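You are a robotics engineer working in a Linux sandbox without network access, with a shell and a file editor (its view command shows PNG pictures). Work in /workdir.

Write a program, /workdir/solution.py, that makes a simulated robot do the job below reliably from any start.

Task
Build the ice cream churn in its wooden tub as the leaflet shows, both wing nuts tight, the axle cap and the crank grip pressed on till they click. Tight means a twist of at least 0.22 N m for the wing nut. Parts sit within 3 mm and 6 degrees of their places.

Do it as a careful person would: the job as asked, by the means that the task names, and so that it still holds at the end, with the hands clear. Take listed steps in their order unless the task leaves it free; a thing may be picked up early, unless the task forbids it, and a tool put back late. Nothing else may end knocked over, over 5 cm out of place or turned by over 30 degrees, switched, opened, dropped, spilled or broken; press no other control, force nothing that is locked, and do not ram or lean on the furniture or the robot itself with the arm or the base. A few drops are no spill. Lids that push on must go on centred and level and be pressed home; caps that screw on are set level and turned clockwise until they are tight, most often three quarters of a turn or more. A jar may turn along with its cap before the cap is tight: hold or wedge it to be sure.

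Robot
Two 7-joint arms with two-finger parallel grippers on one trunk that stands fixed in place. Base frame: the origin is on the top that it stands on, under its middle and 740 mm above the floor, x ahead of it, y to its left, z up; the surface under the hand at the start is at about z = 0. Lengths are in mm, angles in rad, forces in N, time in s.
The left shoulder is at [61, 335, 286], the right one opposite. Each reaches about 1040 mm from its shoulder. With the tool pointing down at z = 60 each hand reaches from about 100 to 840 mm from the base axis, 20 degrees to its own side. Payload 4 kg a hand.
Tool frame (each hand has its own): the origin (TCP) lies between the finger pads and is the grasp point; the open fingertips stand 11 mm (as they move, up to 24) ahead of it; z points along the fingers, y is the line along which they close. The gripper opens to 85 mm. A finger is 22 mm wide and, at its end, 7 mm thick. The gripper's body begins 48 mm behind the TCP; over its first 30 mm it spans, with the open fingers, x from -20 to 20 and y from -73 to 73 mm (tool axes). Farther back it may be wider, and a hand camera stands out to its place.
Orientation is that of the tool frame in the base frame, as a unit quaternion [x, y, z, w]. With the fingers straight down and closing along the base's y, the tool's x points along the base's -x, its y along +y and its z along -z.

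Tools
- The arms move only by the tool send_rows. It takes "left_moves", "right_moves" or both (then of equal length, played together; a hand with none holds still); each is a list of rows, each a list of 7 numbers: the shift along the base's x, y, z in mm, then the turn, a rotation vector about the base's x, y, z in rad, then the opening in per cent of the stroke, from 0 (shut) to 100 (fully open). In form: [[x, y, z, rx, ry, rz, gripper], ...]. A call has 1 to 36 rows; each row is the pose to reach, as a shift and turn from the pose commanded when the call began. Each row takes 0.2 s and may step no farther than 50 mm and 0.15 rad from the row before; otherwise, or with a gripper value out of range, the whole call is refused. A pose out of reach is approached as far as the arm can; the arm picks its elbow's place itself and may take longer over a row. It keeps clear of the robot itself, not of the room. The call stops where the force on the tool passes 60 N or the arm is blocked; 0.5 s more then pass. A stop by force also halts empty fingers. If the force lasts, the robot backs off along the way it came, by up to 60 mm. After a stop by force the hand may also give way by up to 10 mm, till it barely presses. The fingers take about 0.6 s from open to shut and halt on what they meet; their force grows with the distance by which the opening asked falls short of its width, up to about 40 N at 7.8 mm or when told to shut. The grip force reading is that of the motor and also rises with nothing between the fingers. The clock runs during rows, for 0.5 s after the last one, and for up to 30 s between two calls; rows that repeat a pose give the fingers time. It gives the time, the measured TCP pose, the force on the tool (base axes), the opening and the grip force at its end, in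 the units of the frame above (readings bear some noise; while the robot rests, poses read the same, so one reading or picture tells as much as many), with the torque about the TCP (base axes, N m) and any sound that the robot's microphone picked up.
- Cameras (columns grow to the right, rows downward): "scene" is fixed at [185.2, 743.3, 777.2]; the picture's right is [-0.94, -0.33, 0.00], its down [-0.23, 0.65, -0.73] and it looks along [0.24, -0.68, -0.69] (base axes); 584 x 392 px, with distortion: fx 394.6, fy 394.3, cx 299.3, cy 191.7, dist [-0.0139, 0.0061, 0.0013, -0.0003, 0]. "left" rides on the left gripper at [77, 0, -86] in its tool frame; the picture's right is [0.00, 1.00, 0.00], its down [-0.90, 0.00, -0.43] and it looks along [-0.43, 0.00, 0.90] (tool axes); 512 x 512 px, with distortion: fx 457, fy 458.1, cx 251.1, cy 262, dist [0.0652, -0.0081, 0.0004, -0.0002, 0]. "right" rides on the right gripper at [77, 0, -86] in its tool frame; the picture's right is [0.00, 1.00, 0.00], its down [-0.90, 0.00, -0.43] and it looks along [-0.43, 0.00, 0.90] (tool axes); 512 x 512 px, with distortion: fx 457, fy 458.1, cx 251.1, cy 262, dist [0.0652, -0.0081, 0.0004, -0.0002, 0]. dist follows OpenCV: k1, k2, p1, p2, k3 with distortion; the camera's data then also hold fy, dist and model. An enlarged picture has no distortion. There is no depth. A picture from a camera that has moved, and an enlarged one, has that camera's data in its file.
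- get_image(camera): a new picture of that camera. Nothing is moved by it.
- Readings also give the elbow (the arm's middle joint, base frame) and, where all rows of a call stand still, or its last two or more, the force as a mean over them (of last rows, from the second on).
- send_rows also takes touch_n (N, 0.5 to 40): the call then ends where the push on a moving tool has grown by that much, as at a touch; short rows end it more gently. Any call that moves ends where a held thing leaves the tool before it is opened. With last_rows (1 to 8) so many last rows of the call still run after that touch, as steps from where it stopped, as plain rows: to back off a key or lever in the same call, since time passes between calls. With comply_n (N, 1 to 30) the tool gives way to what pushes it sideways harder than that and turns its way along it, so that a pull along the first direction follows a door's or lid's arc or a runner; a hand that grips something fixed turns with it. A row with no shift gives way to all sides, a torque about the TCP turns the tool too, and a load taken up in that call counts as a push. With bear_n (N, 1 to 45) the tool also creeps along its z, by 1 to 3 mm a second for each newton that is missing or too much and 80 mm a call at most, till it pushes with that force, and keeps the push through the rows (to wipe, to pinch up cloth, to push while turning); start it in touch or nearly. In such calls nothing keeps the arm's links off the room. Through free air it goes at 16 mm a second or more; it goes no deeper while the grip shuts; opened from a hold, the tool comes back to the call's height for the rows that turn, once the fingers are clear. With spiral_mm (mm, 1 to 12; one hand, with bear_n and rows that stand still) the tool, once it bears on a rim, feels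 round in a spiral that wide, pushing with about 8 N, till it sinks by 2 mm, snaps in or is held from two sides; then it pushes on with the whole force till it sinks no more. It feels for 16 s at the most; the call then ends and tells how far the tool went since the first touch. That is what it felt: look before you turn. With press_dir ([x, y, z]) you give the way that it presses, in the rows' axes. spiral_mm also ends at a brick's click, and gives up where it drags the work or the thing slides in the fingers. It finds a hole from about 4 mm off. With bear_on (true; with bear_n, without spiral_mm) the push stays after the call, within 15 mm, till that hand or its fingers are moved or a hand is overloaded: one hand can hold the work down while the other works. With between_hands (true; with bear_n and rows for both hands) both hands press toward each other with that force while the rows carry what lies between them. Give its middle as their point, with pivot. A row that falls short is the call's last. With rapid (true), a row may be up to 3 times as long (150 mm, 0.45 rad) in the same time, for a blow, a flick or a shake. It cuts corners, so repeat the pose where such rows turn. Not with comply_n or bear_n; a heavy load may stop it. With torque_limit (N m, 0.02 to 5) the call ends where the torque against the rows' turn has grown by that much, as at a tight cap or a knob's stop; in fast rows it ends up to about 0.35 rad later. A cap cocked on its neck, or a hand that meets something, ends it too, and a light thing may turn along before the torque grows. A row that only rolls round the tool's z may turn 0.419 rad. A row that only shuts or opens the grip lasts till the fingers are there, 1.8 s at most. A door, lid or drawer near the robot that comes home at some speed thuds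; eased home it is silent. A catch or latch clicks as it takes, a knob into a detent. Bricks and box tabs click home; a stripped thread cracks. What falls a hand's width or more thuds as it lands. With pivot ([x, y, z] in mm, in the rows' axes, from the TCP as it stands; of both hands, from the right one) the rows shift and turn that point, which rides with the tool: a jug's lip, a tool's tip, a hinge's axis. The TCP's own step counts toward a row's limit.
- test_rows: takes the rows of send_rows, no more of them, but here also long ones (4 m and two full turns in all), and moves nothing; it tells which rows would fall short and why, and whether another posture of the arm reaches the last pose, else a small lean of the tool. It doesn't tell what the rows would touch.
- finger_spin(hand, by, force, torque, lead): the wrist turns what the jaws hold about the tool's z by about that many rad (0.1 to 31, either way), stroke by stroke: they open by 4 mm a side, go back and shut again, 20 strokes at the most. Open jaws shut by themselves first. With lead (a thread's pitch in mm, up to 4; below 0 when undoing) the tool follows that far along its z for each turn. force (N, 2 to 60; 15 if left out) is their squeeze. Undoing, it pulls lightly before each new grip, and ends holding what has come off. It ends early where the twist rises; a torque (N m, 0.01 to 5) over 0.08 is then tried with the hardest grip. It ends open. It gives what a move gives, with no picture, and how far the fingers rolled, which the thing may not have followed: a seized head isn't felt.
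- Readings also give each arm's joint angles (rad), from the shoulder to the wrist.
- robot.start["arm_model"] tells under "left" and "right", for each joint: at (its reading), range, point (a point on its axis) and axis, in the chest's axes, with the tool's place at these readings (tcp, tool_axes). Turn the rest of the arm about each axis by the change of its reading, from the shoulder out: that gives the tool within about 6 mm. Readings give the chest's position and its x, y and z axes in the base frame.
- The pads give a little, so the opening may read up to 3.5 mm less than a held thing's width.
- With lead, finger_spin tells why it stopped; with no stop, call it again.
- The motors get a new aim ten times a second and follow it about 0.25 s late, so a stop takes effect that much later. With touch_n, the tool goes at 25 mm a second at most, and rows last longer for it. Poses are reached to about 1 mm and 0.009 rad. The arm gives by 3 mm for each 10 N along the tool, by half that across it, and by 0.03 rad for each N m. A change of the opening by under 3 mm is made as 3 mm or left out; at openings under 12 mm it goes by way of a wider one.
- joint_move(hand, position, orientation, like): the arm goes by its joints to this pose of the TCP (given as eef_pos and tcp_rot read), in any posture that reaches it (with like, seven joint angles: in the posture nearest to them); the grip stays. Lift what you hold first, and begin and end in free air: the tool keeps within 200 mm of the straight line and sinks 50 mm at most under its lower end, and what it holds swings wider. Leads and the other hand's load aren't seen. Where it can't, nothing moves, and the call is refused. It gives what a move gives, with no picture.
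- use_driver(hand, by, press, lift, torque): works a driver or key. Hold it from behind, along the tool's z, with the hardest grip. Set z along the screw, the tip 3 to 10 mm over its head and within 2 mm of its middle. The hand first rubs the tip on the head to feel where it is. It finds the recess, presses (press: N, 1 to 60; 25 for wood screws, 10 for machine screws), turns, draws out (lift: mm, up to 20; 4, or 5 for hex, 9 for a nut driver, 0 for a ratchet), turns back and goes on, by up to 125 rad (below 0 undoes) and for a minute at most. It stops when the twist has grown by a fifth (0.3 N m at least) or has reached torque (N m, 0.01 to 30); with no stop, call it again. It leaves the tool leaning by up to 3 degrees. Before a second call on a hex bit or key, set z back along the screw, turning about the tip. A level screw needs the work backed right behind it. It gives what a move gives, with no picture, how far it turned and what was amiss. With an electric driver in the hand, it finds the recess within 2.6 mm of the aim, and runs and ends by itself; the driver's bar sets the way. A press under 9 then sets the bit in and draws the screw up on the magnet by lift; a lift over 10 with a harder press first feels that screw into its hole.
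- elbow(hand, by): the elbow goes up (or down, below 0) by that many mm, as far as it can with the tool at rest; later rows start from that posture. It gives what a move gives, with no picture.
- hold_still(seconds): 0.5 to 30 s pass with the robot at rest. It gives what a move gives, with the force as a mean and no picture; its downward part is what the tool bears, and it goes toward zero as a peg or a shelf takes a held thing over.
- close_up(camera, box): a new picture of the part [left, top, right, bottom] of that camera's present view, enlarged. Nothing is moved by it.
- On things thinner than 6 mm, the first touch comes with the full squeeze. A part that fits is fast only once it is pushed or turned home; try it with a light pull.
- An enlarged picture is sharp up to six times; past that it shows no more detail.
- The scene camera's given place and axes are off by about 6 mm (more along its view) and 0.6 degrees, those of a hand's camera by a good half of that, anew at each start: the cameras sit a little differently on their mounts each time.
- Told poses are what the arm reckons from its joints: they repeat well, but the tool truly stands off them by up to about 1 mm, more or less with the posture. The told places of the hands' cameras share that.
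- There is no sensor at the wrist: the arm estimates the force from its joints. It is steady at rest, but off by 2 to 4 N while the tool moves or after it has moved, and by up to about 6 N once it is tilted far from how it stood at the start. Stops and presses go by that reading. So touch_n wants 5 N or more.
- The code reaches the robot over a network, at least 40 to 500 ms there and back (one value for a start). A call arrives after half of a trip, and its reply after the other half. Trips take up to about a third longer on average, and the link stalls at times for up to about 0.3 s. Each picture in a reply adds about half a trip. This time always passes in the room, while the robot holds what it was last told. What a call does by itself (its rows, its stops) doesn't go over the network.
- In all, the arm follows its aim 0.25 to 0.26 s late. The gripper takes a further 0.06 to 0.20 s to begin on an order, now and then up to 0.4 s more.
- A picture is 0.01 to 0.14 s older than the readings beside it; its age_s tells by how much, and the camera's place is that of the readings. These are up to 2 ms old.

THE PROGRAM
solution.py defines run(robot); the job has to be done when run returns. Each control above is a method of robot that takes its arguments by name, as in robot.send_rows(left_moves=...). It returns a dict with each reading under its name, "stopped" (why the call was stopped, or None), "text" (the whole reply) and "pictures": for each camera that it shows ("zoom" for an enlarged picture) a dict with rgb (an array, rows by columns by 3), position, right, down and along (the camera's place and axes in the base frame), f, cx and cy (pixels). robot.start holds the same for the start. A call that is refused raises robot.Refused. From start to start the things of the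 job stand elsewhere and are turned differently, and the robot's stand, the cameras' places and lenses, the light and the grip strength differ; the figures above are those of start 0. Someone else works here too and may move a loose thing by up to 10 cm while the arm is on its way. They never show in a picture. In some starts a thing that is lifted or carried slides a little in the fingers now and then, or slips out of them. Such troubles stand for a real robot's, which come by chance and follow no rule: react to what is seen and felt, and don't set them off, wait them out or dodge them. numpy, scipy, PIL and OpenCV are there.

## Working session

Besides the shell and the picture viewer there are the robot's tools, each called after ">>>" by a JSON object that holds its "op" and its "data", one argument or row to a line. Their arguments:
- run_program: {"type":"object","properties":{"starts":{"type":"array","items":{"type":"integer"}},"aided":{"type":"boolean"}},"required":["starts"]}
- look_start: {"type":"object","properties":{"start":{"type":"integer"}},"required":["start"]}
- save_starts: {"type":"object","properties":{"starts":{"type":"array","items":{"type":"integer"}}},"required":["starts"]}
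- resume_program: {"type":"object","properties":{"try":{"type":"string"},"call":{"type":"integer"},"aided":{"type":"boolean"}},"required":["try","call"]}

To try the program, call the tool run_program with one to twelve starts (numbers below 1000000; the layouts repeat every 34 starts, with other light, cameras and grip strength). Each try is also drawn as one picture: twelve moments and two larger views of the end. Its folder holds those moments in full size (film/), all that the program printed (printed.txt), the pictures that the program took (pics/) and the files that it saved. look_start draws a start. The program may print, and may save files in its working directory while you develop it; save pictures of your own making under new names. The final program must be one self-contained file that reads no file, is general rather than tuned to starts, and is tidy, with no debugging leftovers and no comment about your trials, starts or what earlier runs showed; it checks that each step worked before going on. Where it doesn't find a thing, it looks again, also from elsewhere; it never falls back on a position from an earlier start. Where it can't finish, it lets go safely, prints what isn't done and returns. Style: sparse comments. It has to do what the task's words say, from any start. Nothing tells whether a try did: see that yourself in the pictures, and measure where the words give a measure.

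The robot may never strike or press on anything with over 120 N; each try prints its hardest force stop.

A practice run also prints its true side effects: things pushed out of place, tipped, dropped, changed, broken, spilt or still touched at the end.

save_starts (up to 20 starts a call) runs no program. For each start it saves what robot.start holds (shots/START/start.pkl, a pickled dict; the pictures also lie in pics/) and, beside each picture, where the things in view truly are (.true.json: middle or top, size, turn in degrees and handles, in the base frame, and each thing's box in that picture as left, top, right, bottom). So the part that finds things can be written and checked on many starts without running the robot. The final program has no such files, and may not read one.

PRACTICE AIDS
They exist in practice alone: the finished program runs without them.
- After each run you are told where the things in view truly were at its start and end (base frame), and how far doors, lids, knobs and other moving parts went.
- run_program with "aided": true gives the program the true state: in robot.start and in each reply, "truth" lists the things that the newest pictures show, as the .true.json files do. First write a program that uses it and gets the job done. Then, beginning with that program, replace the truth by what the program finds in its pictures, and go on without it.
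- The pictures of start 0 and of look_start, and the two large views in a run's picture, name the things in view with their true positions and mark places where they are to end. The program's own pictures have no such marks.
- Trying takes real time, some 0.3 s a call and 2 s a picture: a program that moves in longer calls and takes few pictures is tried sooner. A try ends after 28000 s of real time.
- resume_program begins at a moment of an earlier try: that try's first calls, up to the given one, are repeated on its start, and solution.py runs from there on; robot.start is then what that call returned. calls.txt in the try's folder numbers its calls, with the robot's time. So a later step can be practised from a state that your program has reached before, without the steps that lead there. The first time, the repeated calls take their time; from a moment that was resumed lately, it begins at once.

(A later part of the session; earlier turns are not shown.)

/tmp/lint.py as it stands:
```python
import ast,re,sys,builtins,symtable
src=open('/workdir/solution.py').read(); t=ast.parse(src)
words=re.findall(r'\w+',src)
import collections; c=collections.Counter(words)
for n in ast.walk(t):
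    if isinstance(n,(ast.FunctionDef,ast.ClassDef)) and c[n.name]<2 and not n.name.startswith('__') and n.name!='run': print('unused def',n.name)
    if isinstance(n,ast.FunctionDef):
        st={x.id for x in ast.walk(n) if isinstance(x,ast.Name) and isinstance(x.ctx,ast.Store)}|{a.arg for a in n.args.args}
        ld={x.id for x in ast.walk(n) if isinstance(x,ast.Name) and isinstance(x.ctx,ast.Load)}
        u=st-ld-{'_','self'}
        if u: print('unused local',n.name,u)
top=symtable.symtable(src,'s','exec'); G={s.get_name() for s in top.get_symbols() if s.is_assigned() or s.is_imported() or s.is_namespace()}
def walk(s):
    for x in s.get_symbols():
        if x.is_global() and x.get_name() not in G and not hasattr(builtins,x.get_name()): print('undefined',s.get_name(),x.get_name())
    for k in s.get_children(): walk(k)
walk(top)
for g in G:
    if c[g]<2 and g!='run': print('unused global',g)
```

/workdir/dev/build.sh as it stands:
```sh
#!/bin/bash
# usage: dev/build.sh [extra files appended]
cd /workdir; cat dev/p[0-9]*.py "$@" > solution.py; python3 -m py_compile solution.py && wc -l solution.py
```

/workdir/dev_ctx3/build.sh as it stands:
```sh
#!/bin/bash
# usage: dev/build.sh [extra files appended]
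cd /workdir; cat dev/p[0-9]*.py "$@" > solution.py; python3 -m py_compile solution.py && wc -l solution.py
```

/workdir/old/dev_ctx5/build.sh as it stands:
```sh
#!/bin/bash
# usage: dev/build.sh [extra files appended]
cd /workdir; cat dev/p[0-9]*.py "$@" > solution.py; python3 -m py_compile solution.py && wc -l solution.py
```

>>> {"op": "run_program", "data": {
  "starts": [160,161,162,163,164,165,166,167,168,169,178,182]
}}

```text
start 160: the program ran to its end; ended at 2963 s after 1291 calls; force stops 0; side effects: none; picture: runs/062_start160/film.png
truly, at the start (base frame, mm): freezer block middle [210.0, 186.0, 66.0], turned 40.0 degrees; freezer block middle [367.0, 245.0, 66.0], turned -131.0 degrees; cream can middle [406.0, -254.0, 64.0], turned -177.0 degrees; churn paddle middle [626.0, -213.0, 86.0], turned 156.0 degrees; clear churn cover middle [266.0, 72.0, 11.0], turned -102.0 degrees; churn bridge middle [682.0, 172.0, 26.0], turned 167.0 degrees; brass bush middle [200.0, -143.0, 9.0], turned -129.0 degrees; small gear middle [457.0, 207.0, 5.0], turned 126.0 degrees; large gear middle [809.0, -270.0, 11.0], turned -127.0 degrees; crank arm middle [829.0, -63.0, 15.0], turned -149.0 degrees; wing nut middle [325.0, -121.0, 9.0], turned -171.0 degrees; wing nut middle [846.0, 177.0, 9.0], turned -173.0 degrees; axle cap middle [543.0, -133.0, 8.0], turned 115.0 degrees; wooden crank grip middle [718.0, -146.0, 12.0], turned 175.0 degrees; leaflet middle [476.0, 397.0, 133.0], turned 3.0 degrees; churn tub middle [550.0, -5.0, 90.0], turned 0.0 degrees
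truly, at the end (base frame, mm): freezer block middle [549.0, -70.0, 78.0], turned 0.0 degrees; freezer block middle [551.0, 60.0, 78.0], turned 179.0 degrees; cream can middle [550.0, -5.0, 76.0], turned 152.0 degrees; churn paddle middle [550.0, -4.0, 102.0], turned -178.0 degrees; clear churn cover middle [550.0, -4.0, 145.0], turned -156.0 degrees; churn bridge middle [550.0, -5.0, 185.0], turned 0.0 degrees; small gear middle [550.0, -4.0, 183.0], turned -3.0 degrees; large gear middle [599.0, -5.0, 189.0], turned 90.0 degrees; crank arm middle [626.0, -6.0, 207.0], turned -1.0 degrees; wing nut middle [662.0, -6.0, 179.0], turned -70.0 degrees; wing nut middle [438.0, -4.0, 179.0], turned -67.0 degrees; axle cap middle [599.0, -5.0, 209.0], turned -52.0 degrees; wooden crank grip middle [662.0, -6.0, 219.0], turned -112.0 degrees
Trouble: [389s] the paddle left the fingers.
Trouble: [821s] the wing nut left the fingers.
Trouble: [1681s] the large gear left the fingers.
Trouble: [1754s] the large gear left the fingers.
Trouble: [1915s] the crank left the fingers.
Trouble: [2066s] the crank grip left the fingers.
Trouble: [2327s] the axle cap left the fingers.
Trouble: [2520s] the axle cap left the fingers.
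Trouble: [2584s] the axle cap left the fingers.
done

start 161: the program ran to its end; ended at 1488 s after 847 calls; force stops 0; side effects: none; picture: runs/062_start161/film.png
truly, at the start (base frame, mm): freezer block middle [419.0, 1.0, 66.0], turned -166.0 degrees; freezer block middle [389.0, 144.0, 66.0], turned -89.0 degrees; cream can middle [197.0, 33.0, 64.0], turned 128.0 degrees; churn paddle middle [659.0, -289.0, 86.0], turned 71.0 degrees; clear churn cover middle [213.0, 249.0, 11.0], turned -75.0 degrees; churn bridge middle [688.0, -168.0, 26.0], turned -53.0 degrees; brass bush middle [108.0, -19.0, 9.0], turned 43.0 degrees; small gear middle [162.0, -74.0, 5.0], turned 13.0 degrees; large gear middle [487.0, -511.0, 11.0], turned -12.0 degrees; crank arm middle [484.0, -277.0, 15.0], turned 144.0 degrees; wing nut middle [129.0, -162.0, 9.0], turned -161.0 degrees; wing nut middle [454.0, -379.0, 9.0], turned -140.0 degrees; axle cap middle [593.0, -388.0, 8.0], turned -10.0 degrees; wooden crank grip middle [506.0, -101.0, 12.0], turned -132.0 degrees; leaflet middle [654.0, 110.0, 133.0], turned -41.0 degrees; churn tub middle [350.0, -145.0, 90.0], turned -45.0 degrees
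truly, at the end (base frame, mm): freezer block middle [302.0, -192.0, 78.0], turned 135.0 degrees; freezer block middle [397.0, -98.0, 78.0], turned -45.0 degrees; cream can middle [350.0, -146.0, 76.0], turned 176.0 degrees; churn paddle middle [350.0, -145.0, 102.0], turned -43.0 degrees; clear churn cover middle [350.0, -145.0, 145.0], turned -134.0 degrees; churn bridge middle [349.0, -145.0, 185.0], turned -45.0 degrees; small gear middle [349.0, -145.0, 183.0], turned -47.0 degrees; large gear middle [384.0, -180.0, 189.0], turned -133.0 degrees; crank arm middle [403.0, -199.0, 206.0], turned -45.0 degrees; wing nut middle [270.0, -66.0, 179.0], turned -47.0 degrees; wing nut middle [429.0, -224.0, 179.0], turned -84.0 degrees; axle cap middle [384.0, -180.0, 209.0], turned -18.0 degrees; wooden crank grip middle [428.0, -224.0, 219.0], turned 126.0 degrees
Trouble: [659s] the wing nut is not where it was.
done

start 162: the program ran to its end; ended at 1767 s after 876 calls; force stops 0; side effects: none; picture: runs/062_start162/film.png
truly, at the start (base frame, mm): freezer block middle [382.0, -32.0, 66.0], turned -166.0 degrees; freezer block middle [324.0, -14.0, 66.0], turned 32.0 degrees; cream can middle [186.0, -23.0, 64.0], turned -127.0 degrees; churn paddle middle [186.0, -386.0, 86.0], turned -154.0 degrees; churn bridge middle [771.0, -302.0, 26.0], turned 124.0 degrees; brass bush middle [170.0, -143.0, 9.0], turned 128.0 degrees; small gear middle [172.0, -265.0, 5.0], turned 175.0 degrees; large gear middle [611.0, -300.0, 11.0], turned 13.0 degrees; crank arm middle [485.0, -82.0, 15.0], turned 144.0 degrees; wing nut middle [35.0, -183.0, 9.0], turned -42.0 degrees; wing nut middle [443.0, -579.0, 9.0], turned 170.0 degrees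; axle cap middle [741.0, -397.0, 8.0], turned 150.0 degrees; wooden crank grip middle [555.0, -203.0, 12.0], turned -61.0 degrees; leaflet middle [638.0, 61.0, 133.0], turned -43.0 degrees; churn tub middle [350.0, -216.0, 90.0], turned -45.0 degrees
truly, at the end (base frame, mm): freezer block middle [302.0, -261.0, 78.0], turned 134.0 degrees; freezer block middle [398.0, -169.0, 78.0], turned -46.0 degrees; cream can middle [351.0, -216.0, 76.0], turned -73.0 degrees; churn paddle middle [352.0, -216.0, 102.0], turned 135.0 degrees; clear churn cover middle [351.0, -215.0, 145.0], turned 172.0 degrees; churn bridge middle [350.0, -214.0, 185.0], turned -46.0 degrees; small gear middle [351.0, -215.0, 183.0], turned 44.0 degrees; large gear middle [385.0, -249.0, 189.0], turned -135.0 degrees; crank arm middle [403.0, -269.0, 206.0], turned -47.0 degrees; wing nut middle [272.0, -135.0, 179.0], turned 116.0 degrees; wing nut middle [428.0, -295.0, 179.0], turned -98.0 degrees; axle cap middle [384.0, -249.0, 209.0], turned -120.0 degrees; wooden crank grip middle [428.0, -295.0, 219.0], turned 111.0 degrees
Trouble: [388s] the paddle left the fingers.
Trouble: [1327s] the crank is not where it was.
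done

start 163: the program ran to its end; ended at 1339 s after 797 calls; force stops 0; side effects: none; picture: runs/062_start163/film.png
truly, at the start (base frame, mm): freezer block middle [529.0, 281.0, 66.0], turned 67.0 degrees; freezer block middle [558.0, 462.0, 66.0], turned 56.0 degrees; cream can middle [353.0, 299.0, 64.0], turned -101.0 degrees; churn paddle middle [330.0, -152.0, 86.0], turned 137.0 degrees; clear churn cover middle [352.0, 518.0, 11.0], turned 132.0 degrees; churn bridge middle [639.0, -196.0, 26.0], turned 46.0 degrees; brass bush middle [544.0, 204.0, 9.0], turned -158.0 degrees; small gear middle [195.0, 340.0, 5.0], turned 114.0 degrees; large gear middle [508.0, 39.0, 11.0], turned 46.0 degrees; crank arm middle [475.0, -264.0, 15.0], turned 170.0 degrees; wing nut middle [462.0, 321.0, 9.0], turned -1.0 degrees; wing nut middle [312.0, -271.0, 9.0], turned -84.0 degrees; axle cap middle [128.0, 9.0, 8.0], turned -45.0 degrees; wooden crank grip middle [154.0, 66.0, 12.0], turned -83.0 degrees; churn tub middle [345.0, 100.0, 90.0], turned -90.0 degrees; leaflet middle [745.0, 162.0, 133.0], turned -92.0 degrees
truly, at the end (base frame, mm): freezer block middle [279.0, 100.0, 78.0], turned 91.0 degrees; freezer block middle [411.0, 102.0, 78.0], turned 90.0 degrees; cream can middle [345.0, 100.0, 76.0], turned -145.0 degrees; churn paddle middle [345.0, 100.0, 102.0], turned 87.0 degrees; clear churn cover middle [345.0, 101.0, 145.0], turned 98.0 degrees; churn bridge middle [345.0, 100.0, 185.0], turned -90.0 degrees; brass bush middle [346.0, 101.0, 169.0], turned -158.0 degrees; small gear middle [345.0, 101.0, 183.0], turned -2.0 degrees; large gear middle [345.0, 51.0, 189.0], turned -88.0 degrees; crank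 arm middle [344.0, 24.0, 206.0], turned -91.0 degrees; wing nut middle [345.0, -11.0, 179.0], turned 23.0 degrees; wing nut middle [344.0, 213.0, 179.0], turned 55.0 degrees; axle cap middle [345.0, 52.0, 209.0], turned -16.0 degrees; wooden crank grip middle [344.0, -12.0, 219.0], turned -154.0 degrees
Trouble: [1234s] the axle cap did not click.
done

start 164: the program ran to its end; ended at 1391 s after 797 calls; force stops 0; side effects: none; picture: runs/062_start164/film.png
truly, at the start (base frame, mm): freezer block middle [264.0, 153.0, 66.0], turned 6.0 degrees; freezer block middle [215.0, 198.0, 66.0], turned 63.0 degrees; cream can middle [276.0, 4.0, 64.0], turned -65.0 degrees; churn paddle middle [497.0, -87.0, 86.0], turned 35.0 degrees; churn bridge middle [663.0, -315.0, 26.0], turned 125.0 degrees; brass bush middle [121.0, -183.0, 9.0], turned 162.0 degrees; small gear middle [458.0, 26.0, 5.0], turned -149.0 degrees; large gear middle [654.0, -479.0, 11.0], turned -2.0 degrees; crank arm middle [446.0, -430.0, 15.0], turned 104.0 degrees; wing nut middle [334.0, 108.0, 9.0], turned 46.0 degrees; wing nut middle [570.0, -379.0, 9.0], turned 133.0 degrees; axle cap middle [420.0, -561.0, 8.0], turned 44.0 degrees; wooden crank grip middle [756.0, -161.0, 12.0], turned 70.0 degrees; leaflet middle [605.0, 84.0, 133.0], turned -46.0 degrees; churn tub middle [350.0, -216.0, 90.0], turned -45.0 degrees
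truly, at the end (base frame, mm): freezer block middle [303.0, -261.0, 78.0], turned -45.0 degrees; freezer block middle [396.0, -168.0, 78.0], turned -45.0 degrees; cream can middle [350.0, -215.0, 76.0], turned -95.0 degrees; churn paddle middle [350.0, -214.0, 102.0], turned -46.0 degrees; clear churn cover middle [351.0, -214.0, 145.0], turned 158.0 degrees; churn bridge middle [350.0, -215.0, 185.0], turned -45.0 degrees; small gear middle [350.0, -214.0, 183.0], turned -136.0 degrees; large gear middle [384.0, -250.0, 189.0], turned -133.0 degrees; crank arm middle [404.0, -269.0, 206.0], turned -46.0 degrees; wing nut middle [428.0, -295.0, 179.0], turned 82.0 degrees; wing nut middle [271.0, -136.0, 179.0], turned 125.0 degrees; axle cap middle [384.0, -250.0, 209.0], turned 116.0 degrees; wooden crank grip middle [428.0, -295.0, 219.0], turned -65.0 degrees
Trouble: [983s] the large gear is not where it was.
done

start 165: the program ran to its end; ended at 1623 s after 882 calls; force stops 0; side effects: none; picture: runs/062_start165/film.png
truly, at the start (base frame, mm): freezer block middle [585.0, 112.0, 66.0], turned -123.0 degrees; freezer block middle [166.0, 98.0, 66.0], turned 170.0 degrees; cream can middle [366.0, 118.0, 64.0], turned 21.0 degrees; churn paddle middle [519.0, -73.0, 86.0], turned 178.0 degrees; clear churn cover middle [329.0, 304.0, 11.0], turned 160.0 degrees; churn bridge middle [384.0, -530.0, 26.0], turned 155.0 degrees; brass bush middle [542.0, 224.0, 9.0], turned 38.0 degrees; small gear middle [476.0, 111.0, 5.0], turned 74.0 degrees; large gear middle [170.0, -420.0, 11.0], turned 164.0 degrees; crank arm middle [388.0, -301.0, 15.0], turned -173.0 degrees; wing nut middle [214.0, -235.0, 9.0], turned -133.0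 degrees; wing nut middle [285.0, -348.0, 9.0], turned -157.0 degrees; axle cap middle [180.0, -146.0, 8.0], turned 164.0 degrees; wooden crank grip middle [275.0, -277.0, 12.0], turned 94.0 degrees; churn tub middle [345.0, -100.0, 90.0], turned -90.0 degrees; leaflet middle [733.0, -98.0, 133.0], turned -89.0 degrees
truly, at the end (base frame, mm): freezer block middle [412.0, -99.0, 78.0], turned -90.0 degrees; freezer block middle [279.0, -98.0, 78.0], turned 89.0 degrees; cream can middle [346.0, -98.0, 76.0], turned -21.0 degrees; churn paddle middle [346.0, -99.0, 102.0], turned 87.0 degrees; clear churn cover middle [347.0, -98.0, 145.0], turned 142.0 degrees; churn bridge middle [346.0, -99.0, 185.0], turned -91.0 degrees; brass bush middle [347.0, -98.0, 169.0], turned 22.0 degrees; small gear middle [346.0, -99.0, 183.0], turned -1.0 degrees; large gear middle [346.0, -148.0, 189.0], turned 1.0 degrees; crank arm middle [344.0, -176.0, 206.0], turned -92.0 degrees; wing nut middle [346.0, 13.0, 179.0], turned 36.0 degrees; wing nut middle [344.0, -211.0, 179.0], turned -171.0 degrees; axle cap middle [346.0, -148.0, 209.0], turned -166.0 degrees; wooden crank grip middle [343.0, -211.0, 219.0], turned -22.0 degrees
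Trouble: [477s] the wing nut is not where it was.
Trouble: [1081s] the large gear left the fingers.
Trouble: [1169s] the large gear left the fingers.
done

start 166: the program ran to its end; ended at 1649 s after 803 calls; force stops 0; side effects: none; picture: runs/062_start166/film.png
truly, at the start (base frame, mm): freezer block middle [537.0, 195.0, 66.0], turned -87.0 degrees; freezer block middle [540.0, 87.0, 66.0], turned -7.0 degrees; cream can middle [544.0, 336.0, 64.0], turned -174.0 degrees; churn paddle middle [204.0, -215.0, 86.0], turned -68.0 degrees; clear churn cover middle [464.0, 470.0, 11.0], turned 86.0 degrees; churn bridge middle [519.0, -182.0, 26.0], turned -84.0 degrees; brass bush middle [490.0, 213.0, 9.0], turned -25.0 degrees; small gear middle [174.0, 273.0, 5.0], turned 8.0 degrees; large gear middle [539.0, 15.0, 11.0], turned 166.0 degrees; crank arm middle [312.0, -171.0, 15.0], turned -101.0 degrees; wing nut middle [207.0, -16.0, 9.0], turned 111.0 degrees; wing nut middle [442.0, -67.0, 9.0], turned 173.0 degrees; axle cap middle [601.0, -230.0, 8.0], turned 160.0 degrees; wooden crank grip middle [380.0, -278.0, 12.0], turned 0.0 degrees; churn tub middle [345.0, 100.0, 90.0], turned -90.0 degrees; leaflet middle [743.0, 87.0, 133.0], turned -87.0 degrees
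truly, at the end (base frame, mm): freezer block middle [412.0, 100.0, 78.0], turned -90.0 degrees; freezer block middle [280.0, 100.0, 78.0], turned -90.0 degrees; cream can middle [345.0, 101.0, 76.0], turned -175.0 degrees; churn paddle middle [346.0, 101.0, 102.0], turned -93.0 degrees; clear churn cover middle [346.0, 101.0, 145.0], turned 46.0 degrees; churn bridge middle [345.0, 101.0, 185.0], turned -90.0 degrees; small gear middle [346.0, 101.0, 183.0], turned -92.0 degrees; large gear middle [345.0, 52.0, 189.0], turned 2.0 degrees; crank arm middle [345.0, 24.0, 206.0], turned -91.0 degrees; wing nut middle [345.0, -12.0, 179.0], turned -157.0 degrees; wing nut middle [345.0, 212.0, 179.0], turned -120.0 degrees; axle cap middle [345.0, 52.0, 209.0], turned 140.0 degrees; wooden crank grip middle [344.0, -11.0, 219.0], turned -158.0 degrees
Trouble: [456s] the cover left the fingers.
done

start 167: the program ran to its end; ended at 1929 s after 925 calls; force stops 0; side effects: none; picture: runs/062_start167/film.png
truly, at the start (base frame, mm): freezer block middle [373.0, 425.0, 66.0], turned -158.0 degrees; freezer block middle [207.0, 318.0, 66.0], turned -52.0 degrees; cream can middle [536.0, 265.0, 64.0], turned -96.0 degrees; clear churn cover middle [405.0, 296.0, 11.0], turned 103.0 degrees; churn bridge middle [462.0, -40.0, 26.0], turned -83.0 degrees; brass bush middle [211.0, 254.0, 9.0], turned -127.0 degrees; small gear middle [282.0, 216.0, 5.0], turned -99.0 degrees; large gear middle [255.0, -178.0, 11.0], turned 77.0 degrees; crank arm middle [118.0, -67.0, 15.0], turned -14.0 degrees; wing nut middle [436.0, 172.0, 9.0], turned -37.0 degrees; wing nut middle [56.0, -220.0, 9.0], turned -35.0 degrees; axle cap middle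 [428.0, -207.0, 8.0], turned 170.0 degrees; wooden crank grip middle [129.0, 95.0, 12.0], turned 119.0 degrees; churn tub middle [295.0, 50.0, 90.0], turned -90.0 degrees; leaflet middle [699.0, 50.0, 133.0], turned -90.0 degrees
truly, at the end (base frame, mm): freezer block middle [362.0, 49.0, 78.0], turned 89.0 degrees; freezer block middle [229.0, 51.0, 78.0], turned -90.0 degrees; cream can middle [295.0, 49.0, 76.0], turned -109.0 degrees; churn paddle middle [295.0, 50.0, 102.0], turned 89.0 degrees; clear churn cover middle [295.0, 50.0, 145.0], turned 30.0 degrees; churn bridge middle [294.0, 49.0, 185.0], turned -90.0 degrees; brass bush middle [295.0, 50.0, 169.0], turned -113.0 degrees; small gear middle [295.0, 50.0, 183.0], turned 179.0 degrees; large gear middle [294.0, 0.0, 189.0], turned -89.0 degrees; crank arm middle [293.0, -27.0, 206.0], turned -91.0 degrees; wing nut middle [294.0, -62.0, 179.0], turned -59.0 degrees; wing nut middle [296.0, 162.0, 179.0], turned 49.0 degrees; axle cap middle [294.0, 1.0, 209.0], turned -67.0 degrees; wooden crank grip middle [293.0, -63.0, 219.0], turned 20.0 degrees
Trouble: [1556s] the axle cap is not where it was.
done

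start 168: the program ran to its end; ended at 1574 s after 854 calls; force stops 0; side effects: none; picture: runs/062_start168/film.png
truly, at the start (base frame, mm): freezer block middle [271.0, 64.0, 66.0], turned -120.0 degrees; freezer block middle [-33.0, 88.0, 66.0], turned -2.0 degrees; cream can middle [224.0, -41.0, 64.0], turned -37.0 degrees; churn paddle middle [641.0, -507.0, 86.0], turned 67.0 degrees; clear churn cover middle [98.0, 199.0, 11.0], turned -148.0 degrees; churn bridge middle [553.0, -341.0, 26.0], turned 35.0 degrees; brass bush middle [232.0, -353.0, 9.0], turned -175.0 degrees; small gear middle [156.0, -143.0, 5.0], turned 150.0 degrees; large gear middle [741.0, -242.0, 11.0], turned 58.0 degrees; crank arm middle [527.0, -137.0, 15.0], turned 156.0 degrees; wing nut middle [390.0, -86.0, 9.0], turned -48.0 degrees; wing nut middle [149.0, -264.0, 9.0], turned 144.0 degrees; axle cap middle [465.0, -603.0, 8.0], turned 56.0 degrees; wooden crank grip middle [363.0, -588.0, 12.0], turned -101.0 degrees; leaflet middle [566.0, 59.0, 133.0], turned -49.0 degrees; churn tub middle [350.0, -216.0, 90.0], turned -45.0 degrees
truly, at the end (base frame, mm): freezer block middle [397.0, -168.0, 78.0], turned 135.0 degrees; freezer block middle [304.0, -262.0, 78.0], turned -45.0 degrees; cream can middle [350.0, -215.0, 76.0], turned -113.0 degrees; churn paddle middle [350.0, -215.0, 102.0], turned 138.0 degrees; clear churn cover middle [349.0, -215.0, 145.0], turned -154.0 degrees; churn bridge middle [349.0, -215.0, 185.0], turned -45.0 degrees; brass bush middle [349.0, -214.0, 169.0], turned 162.0 degrees; small gear middle [349.0, -215.0, 183.0], turned 134.0 degrees; large gear middle [384.0, -250.0, 189.0], turned -45.0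 degrees; crank arm middle [403.0, -269.0, 206.0], turned -46.0 degrees; wing nut middle [429.0, -294.0, 179.0], turned -99.0 degrees; wing nut middle [270.0, -137.0, 179.0], turned 122.0 degrees; axle cap middle [384.0, -250.0, 209.0], turned 91.0 degrees; wooden crank grip middle [428.0, -295.0, 219.0], turned 120.0 degrees
Trouble: [1024s] the bush left the fingers.
done

start 169: the program ran to its end; ended at 1396 s after 855 calls; force stops 0; side effects: none; picture: runs/062_start169/film.png
truly, at the start (base frame, mm): freezer block middle [720.0, 59.0, 66.0], turned 69.0 degrees; freezer block middle [810.0, -102.0, 66.0], turned 62.0 degrees; cream can middle [665.0, -156.0, 64.0], turned 85.0 degrees; churn paddle middle [423.0, 307.0, 86.0], turned -125.0 degrees; clear churn cover middle [942.0, -125.0, 11.0], turned 42.0 degrees; churn bridge middle [248.0, -264.0, 26.0], turned -168.0 degrees; brass bush middle [573.0, -188.0, 9.0], turned 66.0 degrees; small gear middle [731.0, 222.0, 5.0], turned -105.0 degrees; large gear middle [500.0, -175.0, 11.0], turned 78.0 degrees; crank arm middle [348.0, -145.0, 15.0], turned 134.0 degrees; wing nut middle [798.0, 64.0, 9.0], turned 161.0 degrees; wing nut middle [262.0, -22.0, 9.0], turned -6.0 degrees; axle cap middle [413.0, 180.0, 8.0], turned 173.0 degrees; wooden crank grip middle [344.0, -38.0, 12.0], turned -26.0 degrees; churn tub middle [550.0, 5.0, 90.0], turned -180.0 degrees
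truly, at the end (base frame, mm): freezer block middle [551.0, -62.0, 78.0], turned 0.0 degrees; freezer block middle [550.0, 72.0, 78.0], turned 180.0 degrees; cream can middle [550.0, 5.0, 76.0], turned 131.0 degrees; churn paddle middle [551.0, 5.0, 102.0], turned -176.0 degrees; clear churn cover middle [550.0, 6.0, 145.0], turned 15.0 degrees; churn bridge middle [551.0, 6.0, 185.0], turned 180.0 degrees; small gear middle [551.0, 5.0, 183.0], turned 175.0 degrees; large gear middle [502.0, 6.0, 189.0], turned -89.0 degrees; crank arm middle [475.0, 6.0, 207.0], turned 180.0 degrees; wing nut middle [662.0, 5.0, 179.0], turned 46.0 degrees; wing nut middle [438.0, 6.0, 179.0], turned 31.0 degrees; axle cap middle [502.0, 6.0, 209.0], turned 161.0 degrees; wooden crank grip middle [439.0, 6.0, 219.0], turned 172.0 degrees
done

start 178: the program ran to its end; ended at 1586 s after 842 calls; force stops 0; side effects: none; picture: runs/062_start178/film.png
truly, at the start (base frame, mm): freezer block middle [735.0, -161.0, 66.0], turned 90.0 degrees; freezer block middle [947.0, -267.0, 66.0], turned 39.0 degrees; cream can middle [580.0, -180.0, 64.0], turned 14.0 degrees; churn paddle middle [277.0, 169.0, 86.0], turned 111.0 degrees; clear churn cover middle [797.0, -49.0, 11.0], turned -98.0 degrees; churn bridge middle [192.0, -163.0, 26.0], turned 122.0 degrees; brass bush middle [716.0, 51.0, 9.0], turned 135.0 degrees; small gear middle [793.0, -221.0, 5.0], turned 51.0 degrees; large gear middle [358.0, -10.0, 11.0], turned -41.0 degrees; crank arm middle [452.0, -224.0, 15.0], turned 4.0 degrees; wing nut middle [465.0, 179.0, 9.0], turned 105.0 degrees; wing nut middle [437.0, -160.0, 9.0], turned -108.0 degrees; axle cap middle [484.0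, -126.0, 8.0], turned -91.0 degrees; wooden crank grip middle [323.0, -97.0, 12.0], turned 125.0 degrees; leaflet middle [509.0, -394.0, 133.0], turned -177.0 degrees; churn tub middle [550.0, 5.0, 90.0], turned -180.0 degrees
truly, at the end (base frame, mm): freezer block middle [550.0, -60.0, 78.0], turned 180.0 degrees; freezer block middle [550.0, 72.0, 78.0], turned 180.0 degrees; cream can middle [551.0, 4.0, 76.0], turned 14.0 degrees; churn paddle middle [551.0, 4.0, 102.0], turned -2.0 degrees; clear churn cover middle [552.0, 4.0, 145.0], turned -67.0 degrees; churn bridge middle [550.0, 5.0, 185.0], turned -180.0 degrees; brass bush middle [552.0, 4.0, 169.0], turned 23.0 degrees; small gear middle [552.0, 4.0, 183.0], turned -2.0 degrees; large gear middle [501.0, 5.0, 189.0], turned 93.0 degrees; crank arm middle [474.0, 5.0, 206.0], turned -180.0 degrees; wing nut middle [438.0, 5.0, 179.0], turned 42.0 degrees; wing nut middle [662.0, 5.0, 179.0], turned 55.0 degrees; axle cap middle [502.0, 5.0, 209.0], turned -17.0 degrees; wooden crank grip middle [438.0, 5.0, 219.0], turned 11.0 degrees
done

start 182: the program ran to its end; ended at 1528 s after 792 calls; force stops 0; side effects: none; picture: runs/062_start182/film.png
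truly, at the start (base frame, mm): freezer block middle [182.0, 298.0, 66.0], turned -102.0 degrees; freezer block middle [447.0, 187.0, 66.0], turned 108.0 degrees; cream can middle [27.0, 161.0, 64.0], turned -3.0 degrees; churn paddle middle [361.0, -289.0, 86.0], turned -88.0 degrees; clear churn cover middle [285.0, 524.0, 11.0], turned 71.0 degrees; churn bridge middle [260.0, -185.0, 26.0], turned -3.0 degrees; brass bush middle [349.0, 306.0, 9.0], turned 123.0 degrees; small gear middle [481.0, 442.0, 5.0], turned 74.0 degrees; large gear middle [170.0, -337.0, 11.0], turned 12.0 degrees; crank arm middle [463.0, 65.0, 15.0], turned -69.0 degrees; wing nut middle [381.0, 215.0, 9.0], turned 162.0 degrees; wing nut middle [93.0, -38.0, 9.0], turned 56.0 degrees; axle cap middle [435.0, -16.0, 8.0], turned 159.0 degrees; wooden crank grip middle [125.0, -104.0, 12.0], turned 1.0 degrees; churn tub middle [245.0, 100.0, 90.0], turned -90.0 degrees; leaflet middle [628.0, 76.0, 133.0], turned -90.0 degrees
truly, at the end (base frame, mm): freezer block middle [180.0, 100.0, 78.0], turned -90.0 degrees; freezer block middle [312.0, 100.0, 78.0], turned 90.0 degrees; cream can middle [245.0, 100.0, 76.0], turned -43.0 degrees; churn paddle middle [246.0, 100.0, 102.0], turned -91.0 degrees; clear churn cover middle [246.0, 101.0, 145.0], turned -97.0 degrees; churn bridge middle [245.0, 101.0, 185.0], turned -90.0 degrees; brass bush middle [246.0, 101.0, 169.0], turned 158.0 degrees; small gear middle [245.0, 101.0, 183.0], turned -91.0 degrees; large gear middle [245.0, 51.0, 189.0], turned -179.0 degrees; crank arm middle [245.0, 24.0, 207.0], turned -90.0 degrees; wing nut middle [245.0, -12.0, 179.0], turned -159.0 degrees; wing nut middle [245.0, 212.0, 179.0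], turned -133.0 degrees; axle cap middle [246.0, 52.0, 209.0], turned 174.0 degrees; wooden crank grip middle [245.0, -11.0, 219.0], turned -113.0 degrees
done
```

```bash
cd /workdir && dev/build.sh && python3 /tmp/lint.py; wc -l solution.py; cmp solution.py /tmp/plain_062.py && echo same; awk 'length>120' solution.py | wc -l; grep -n "open(\|imwrite\|pickle\|truth" solution.py | head
```

```text
2533 solution.py
2533 solution.py
same
0
```

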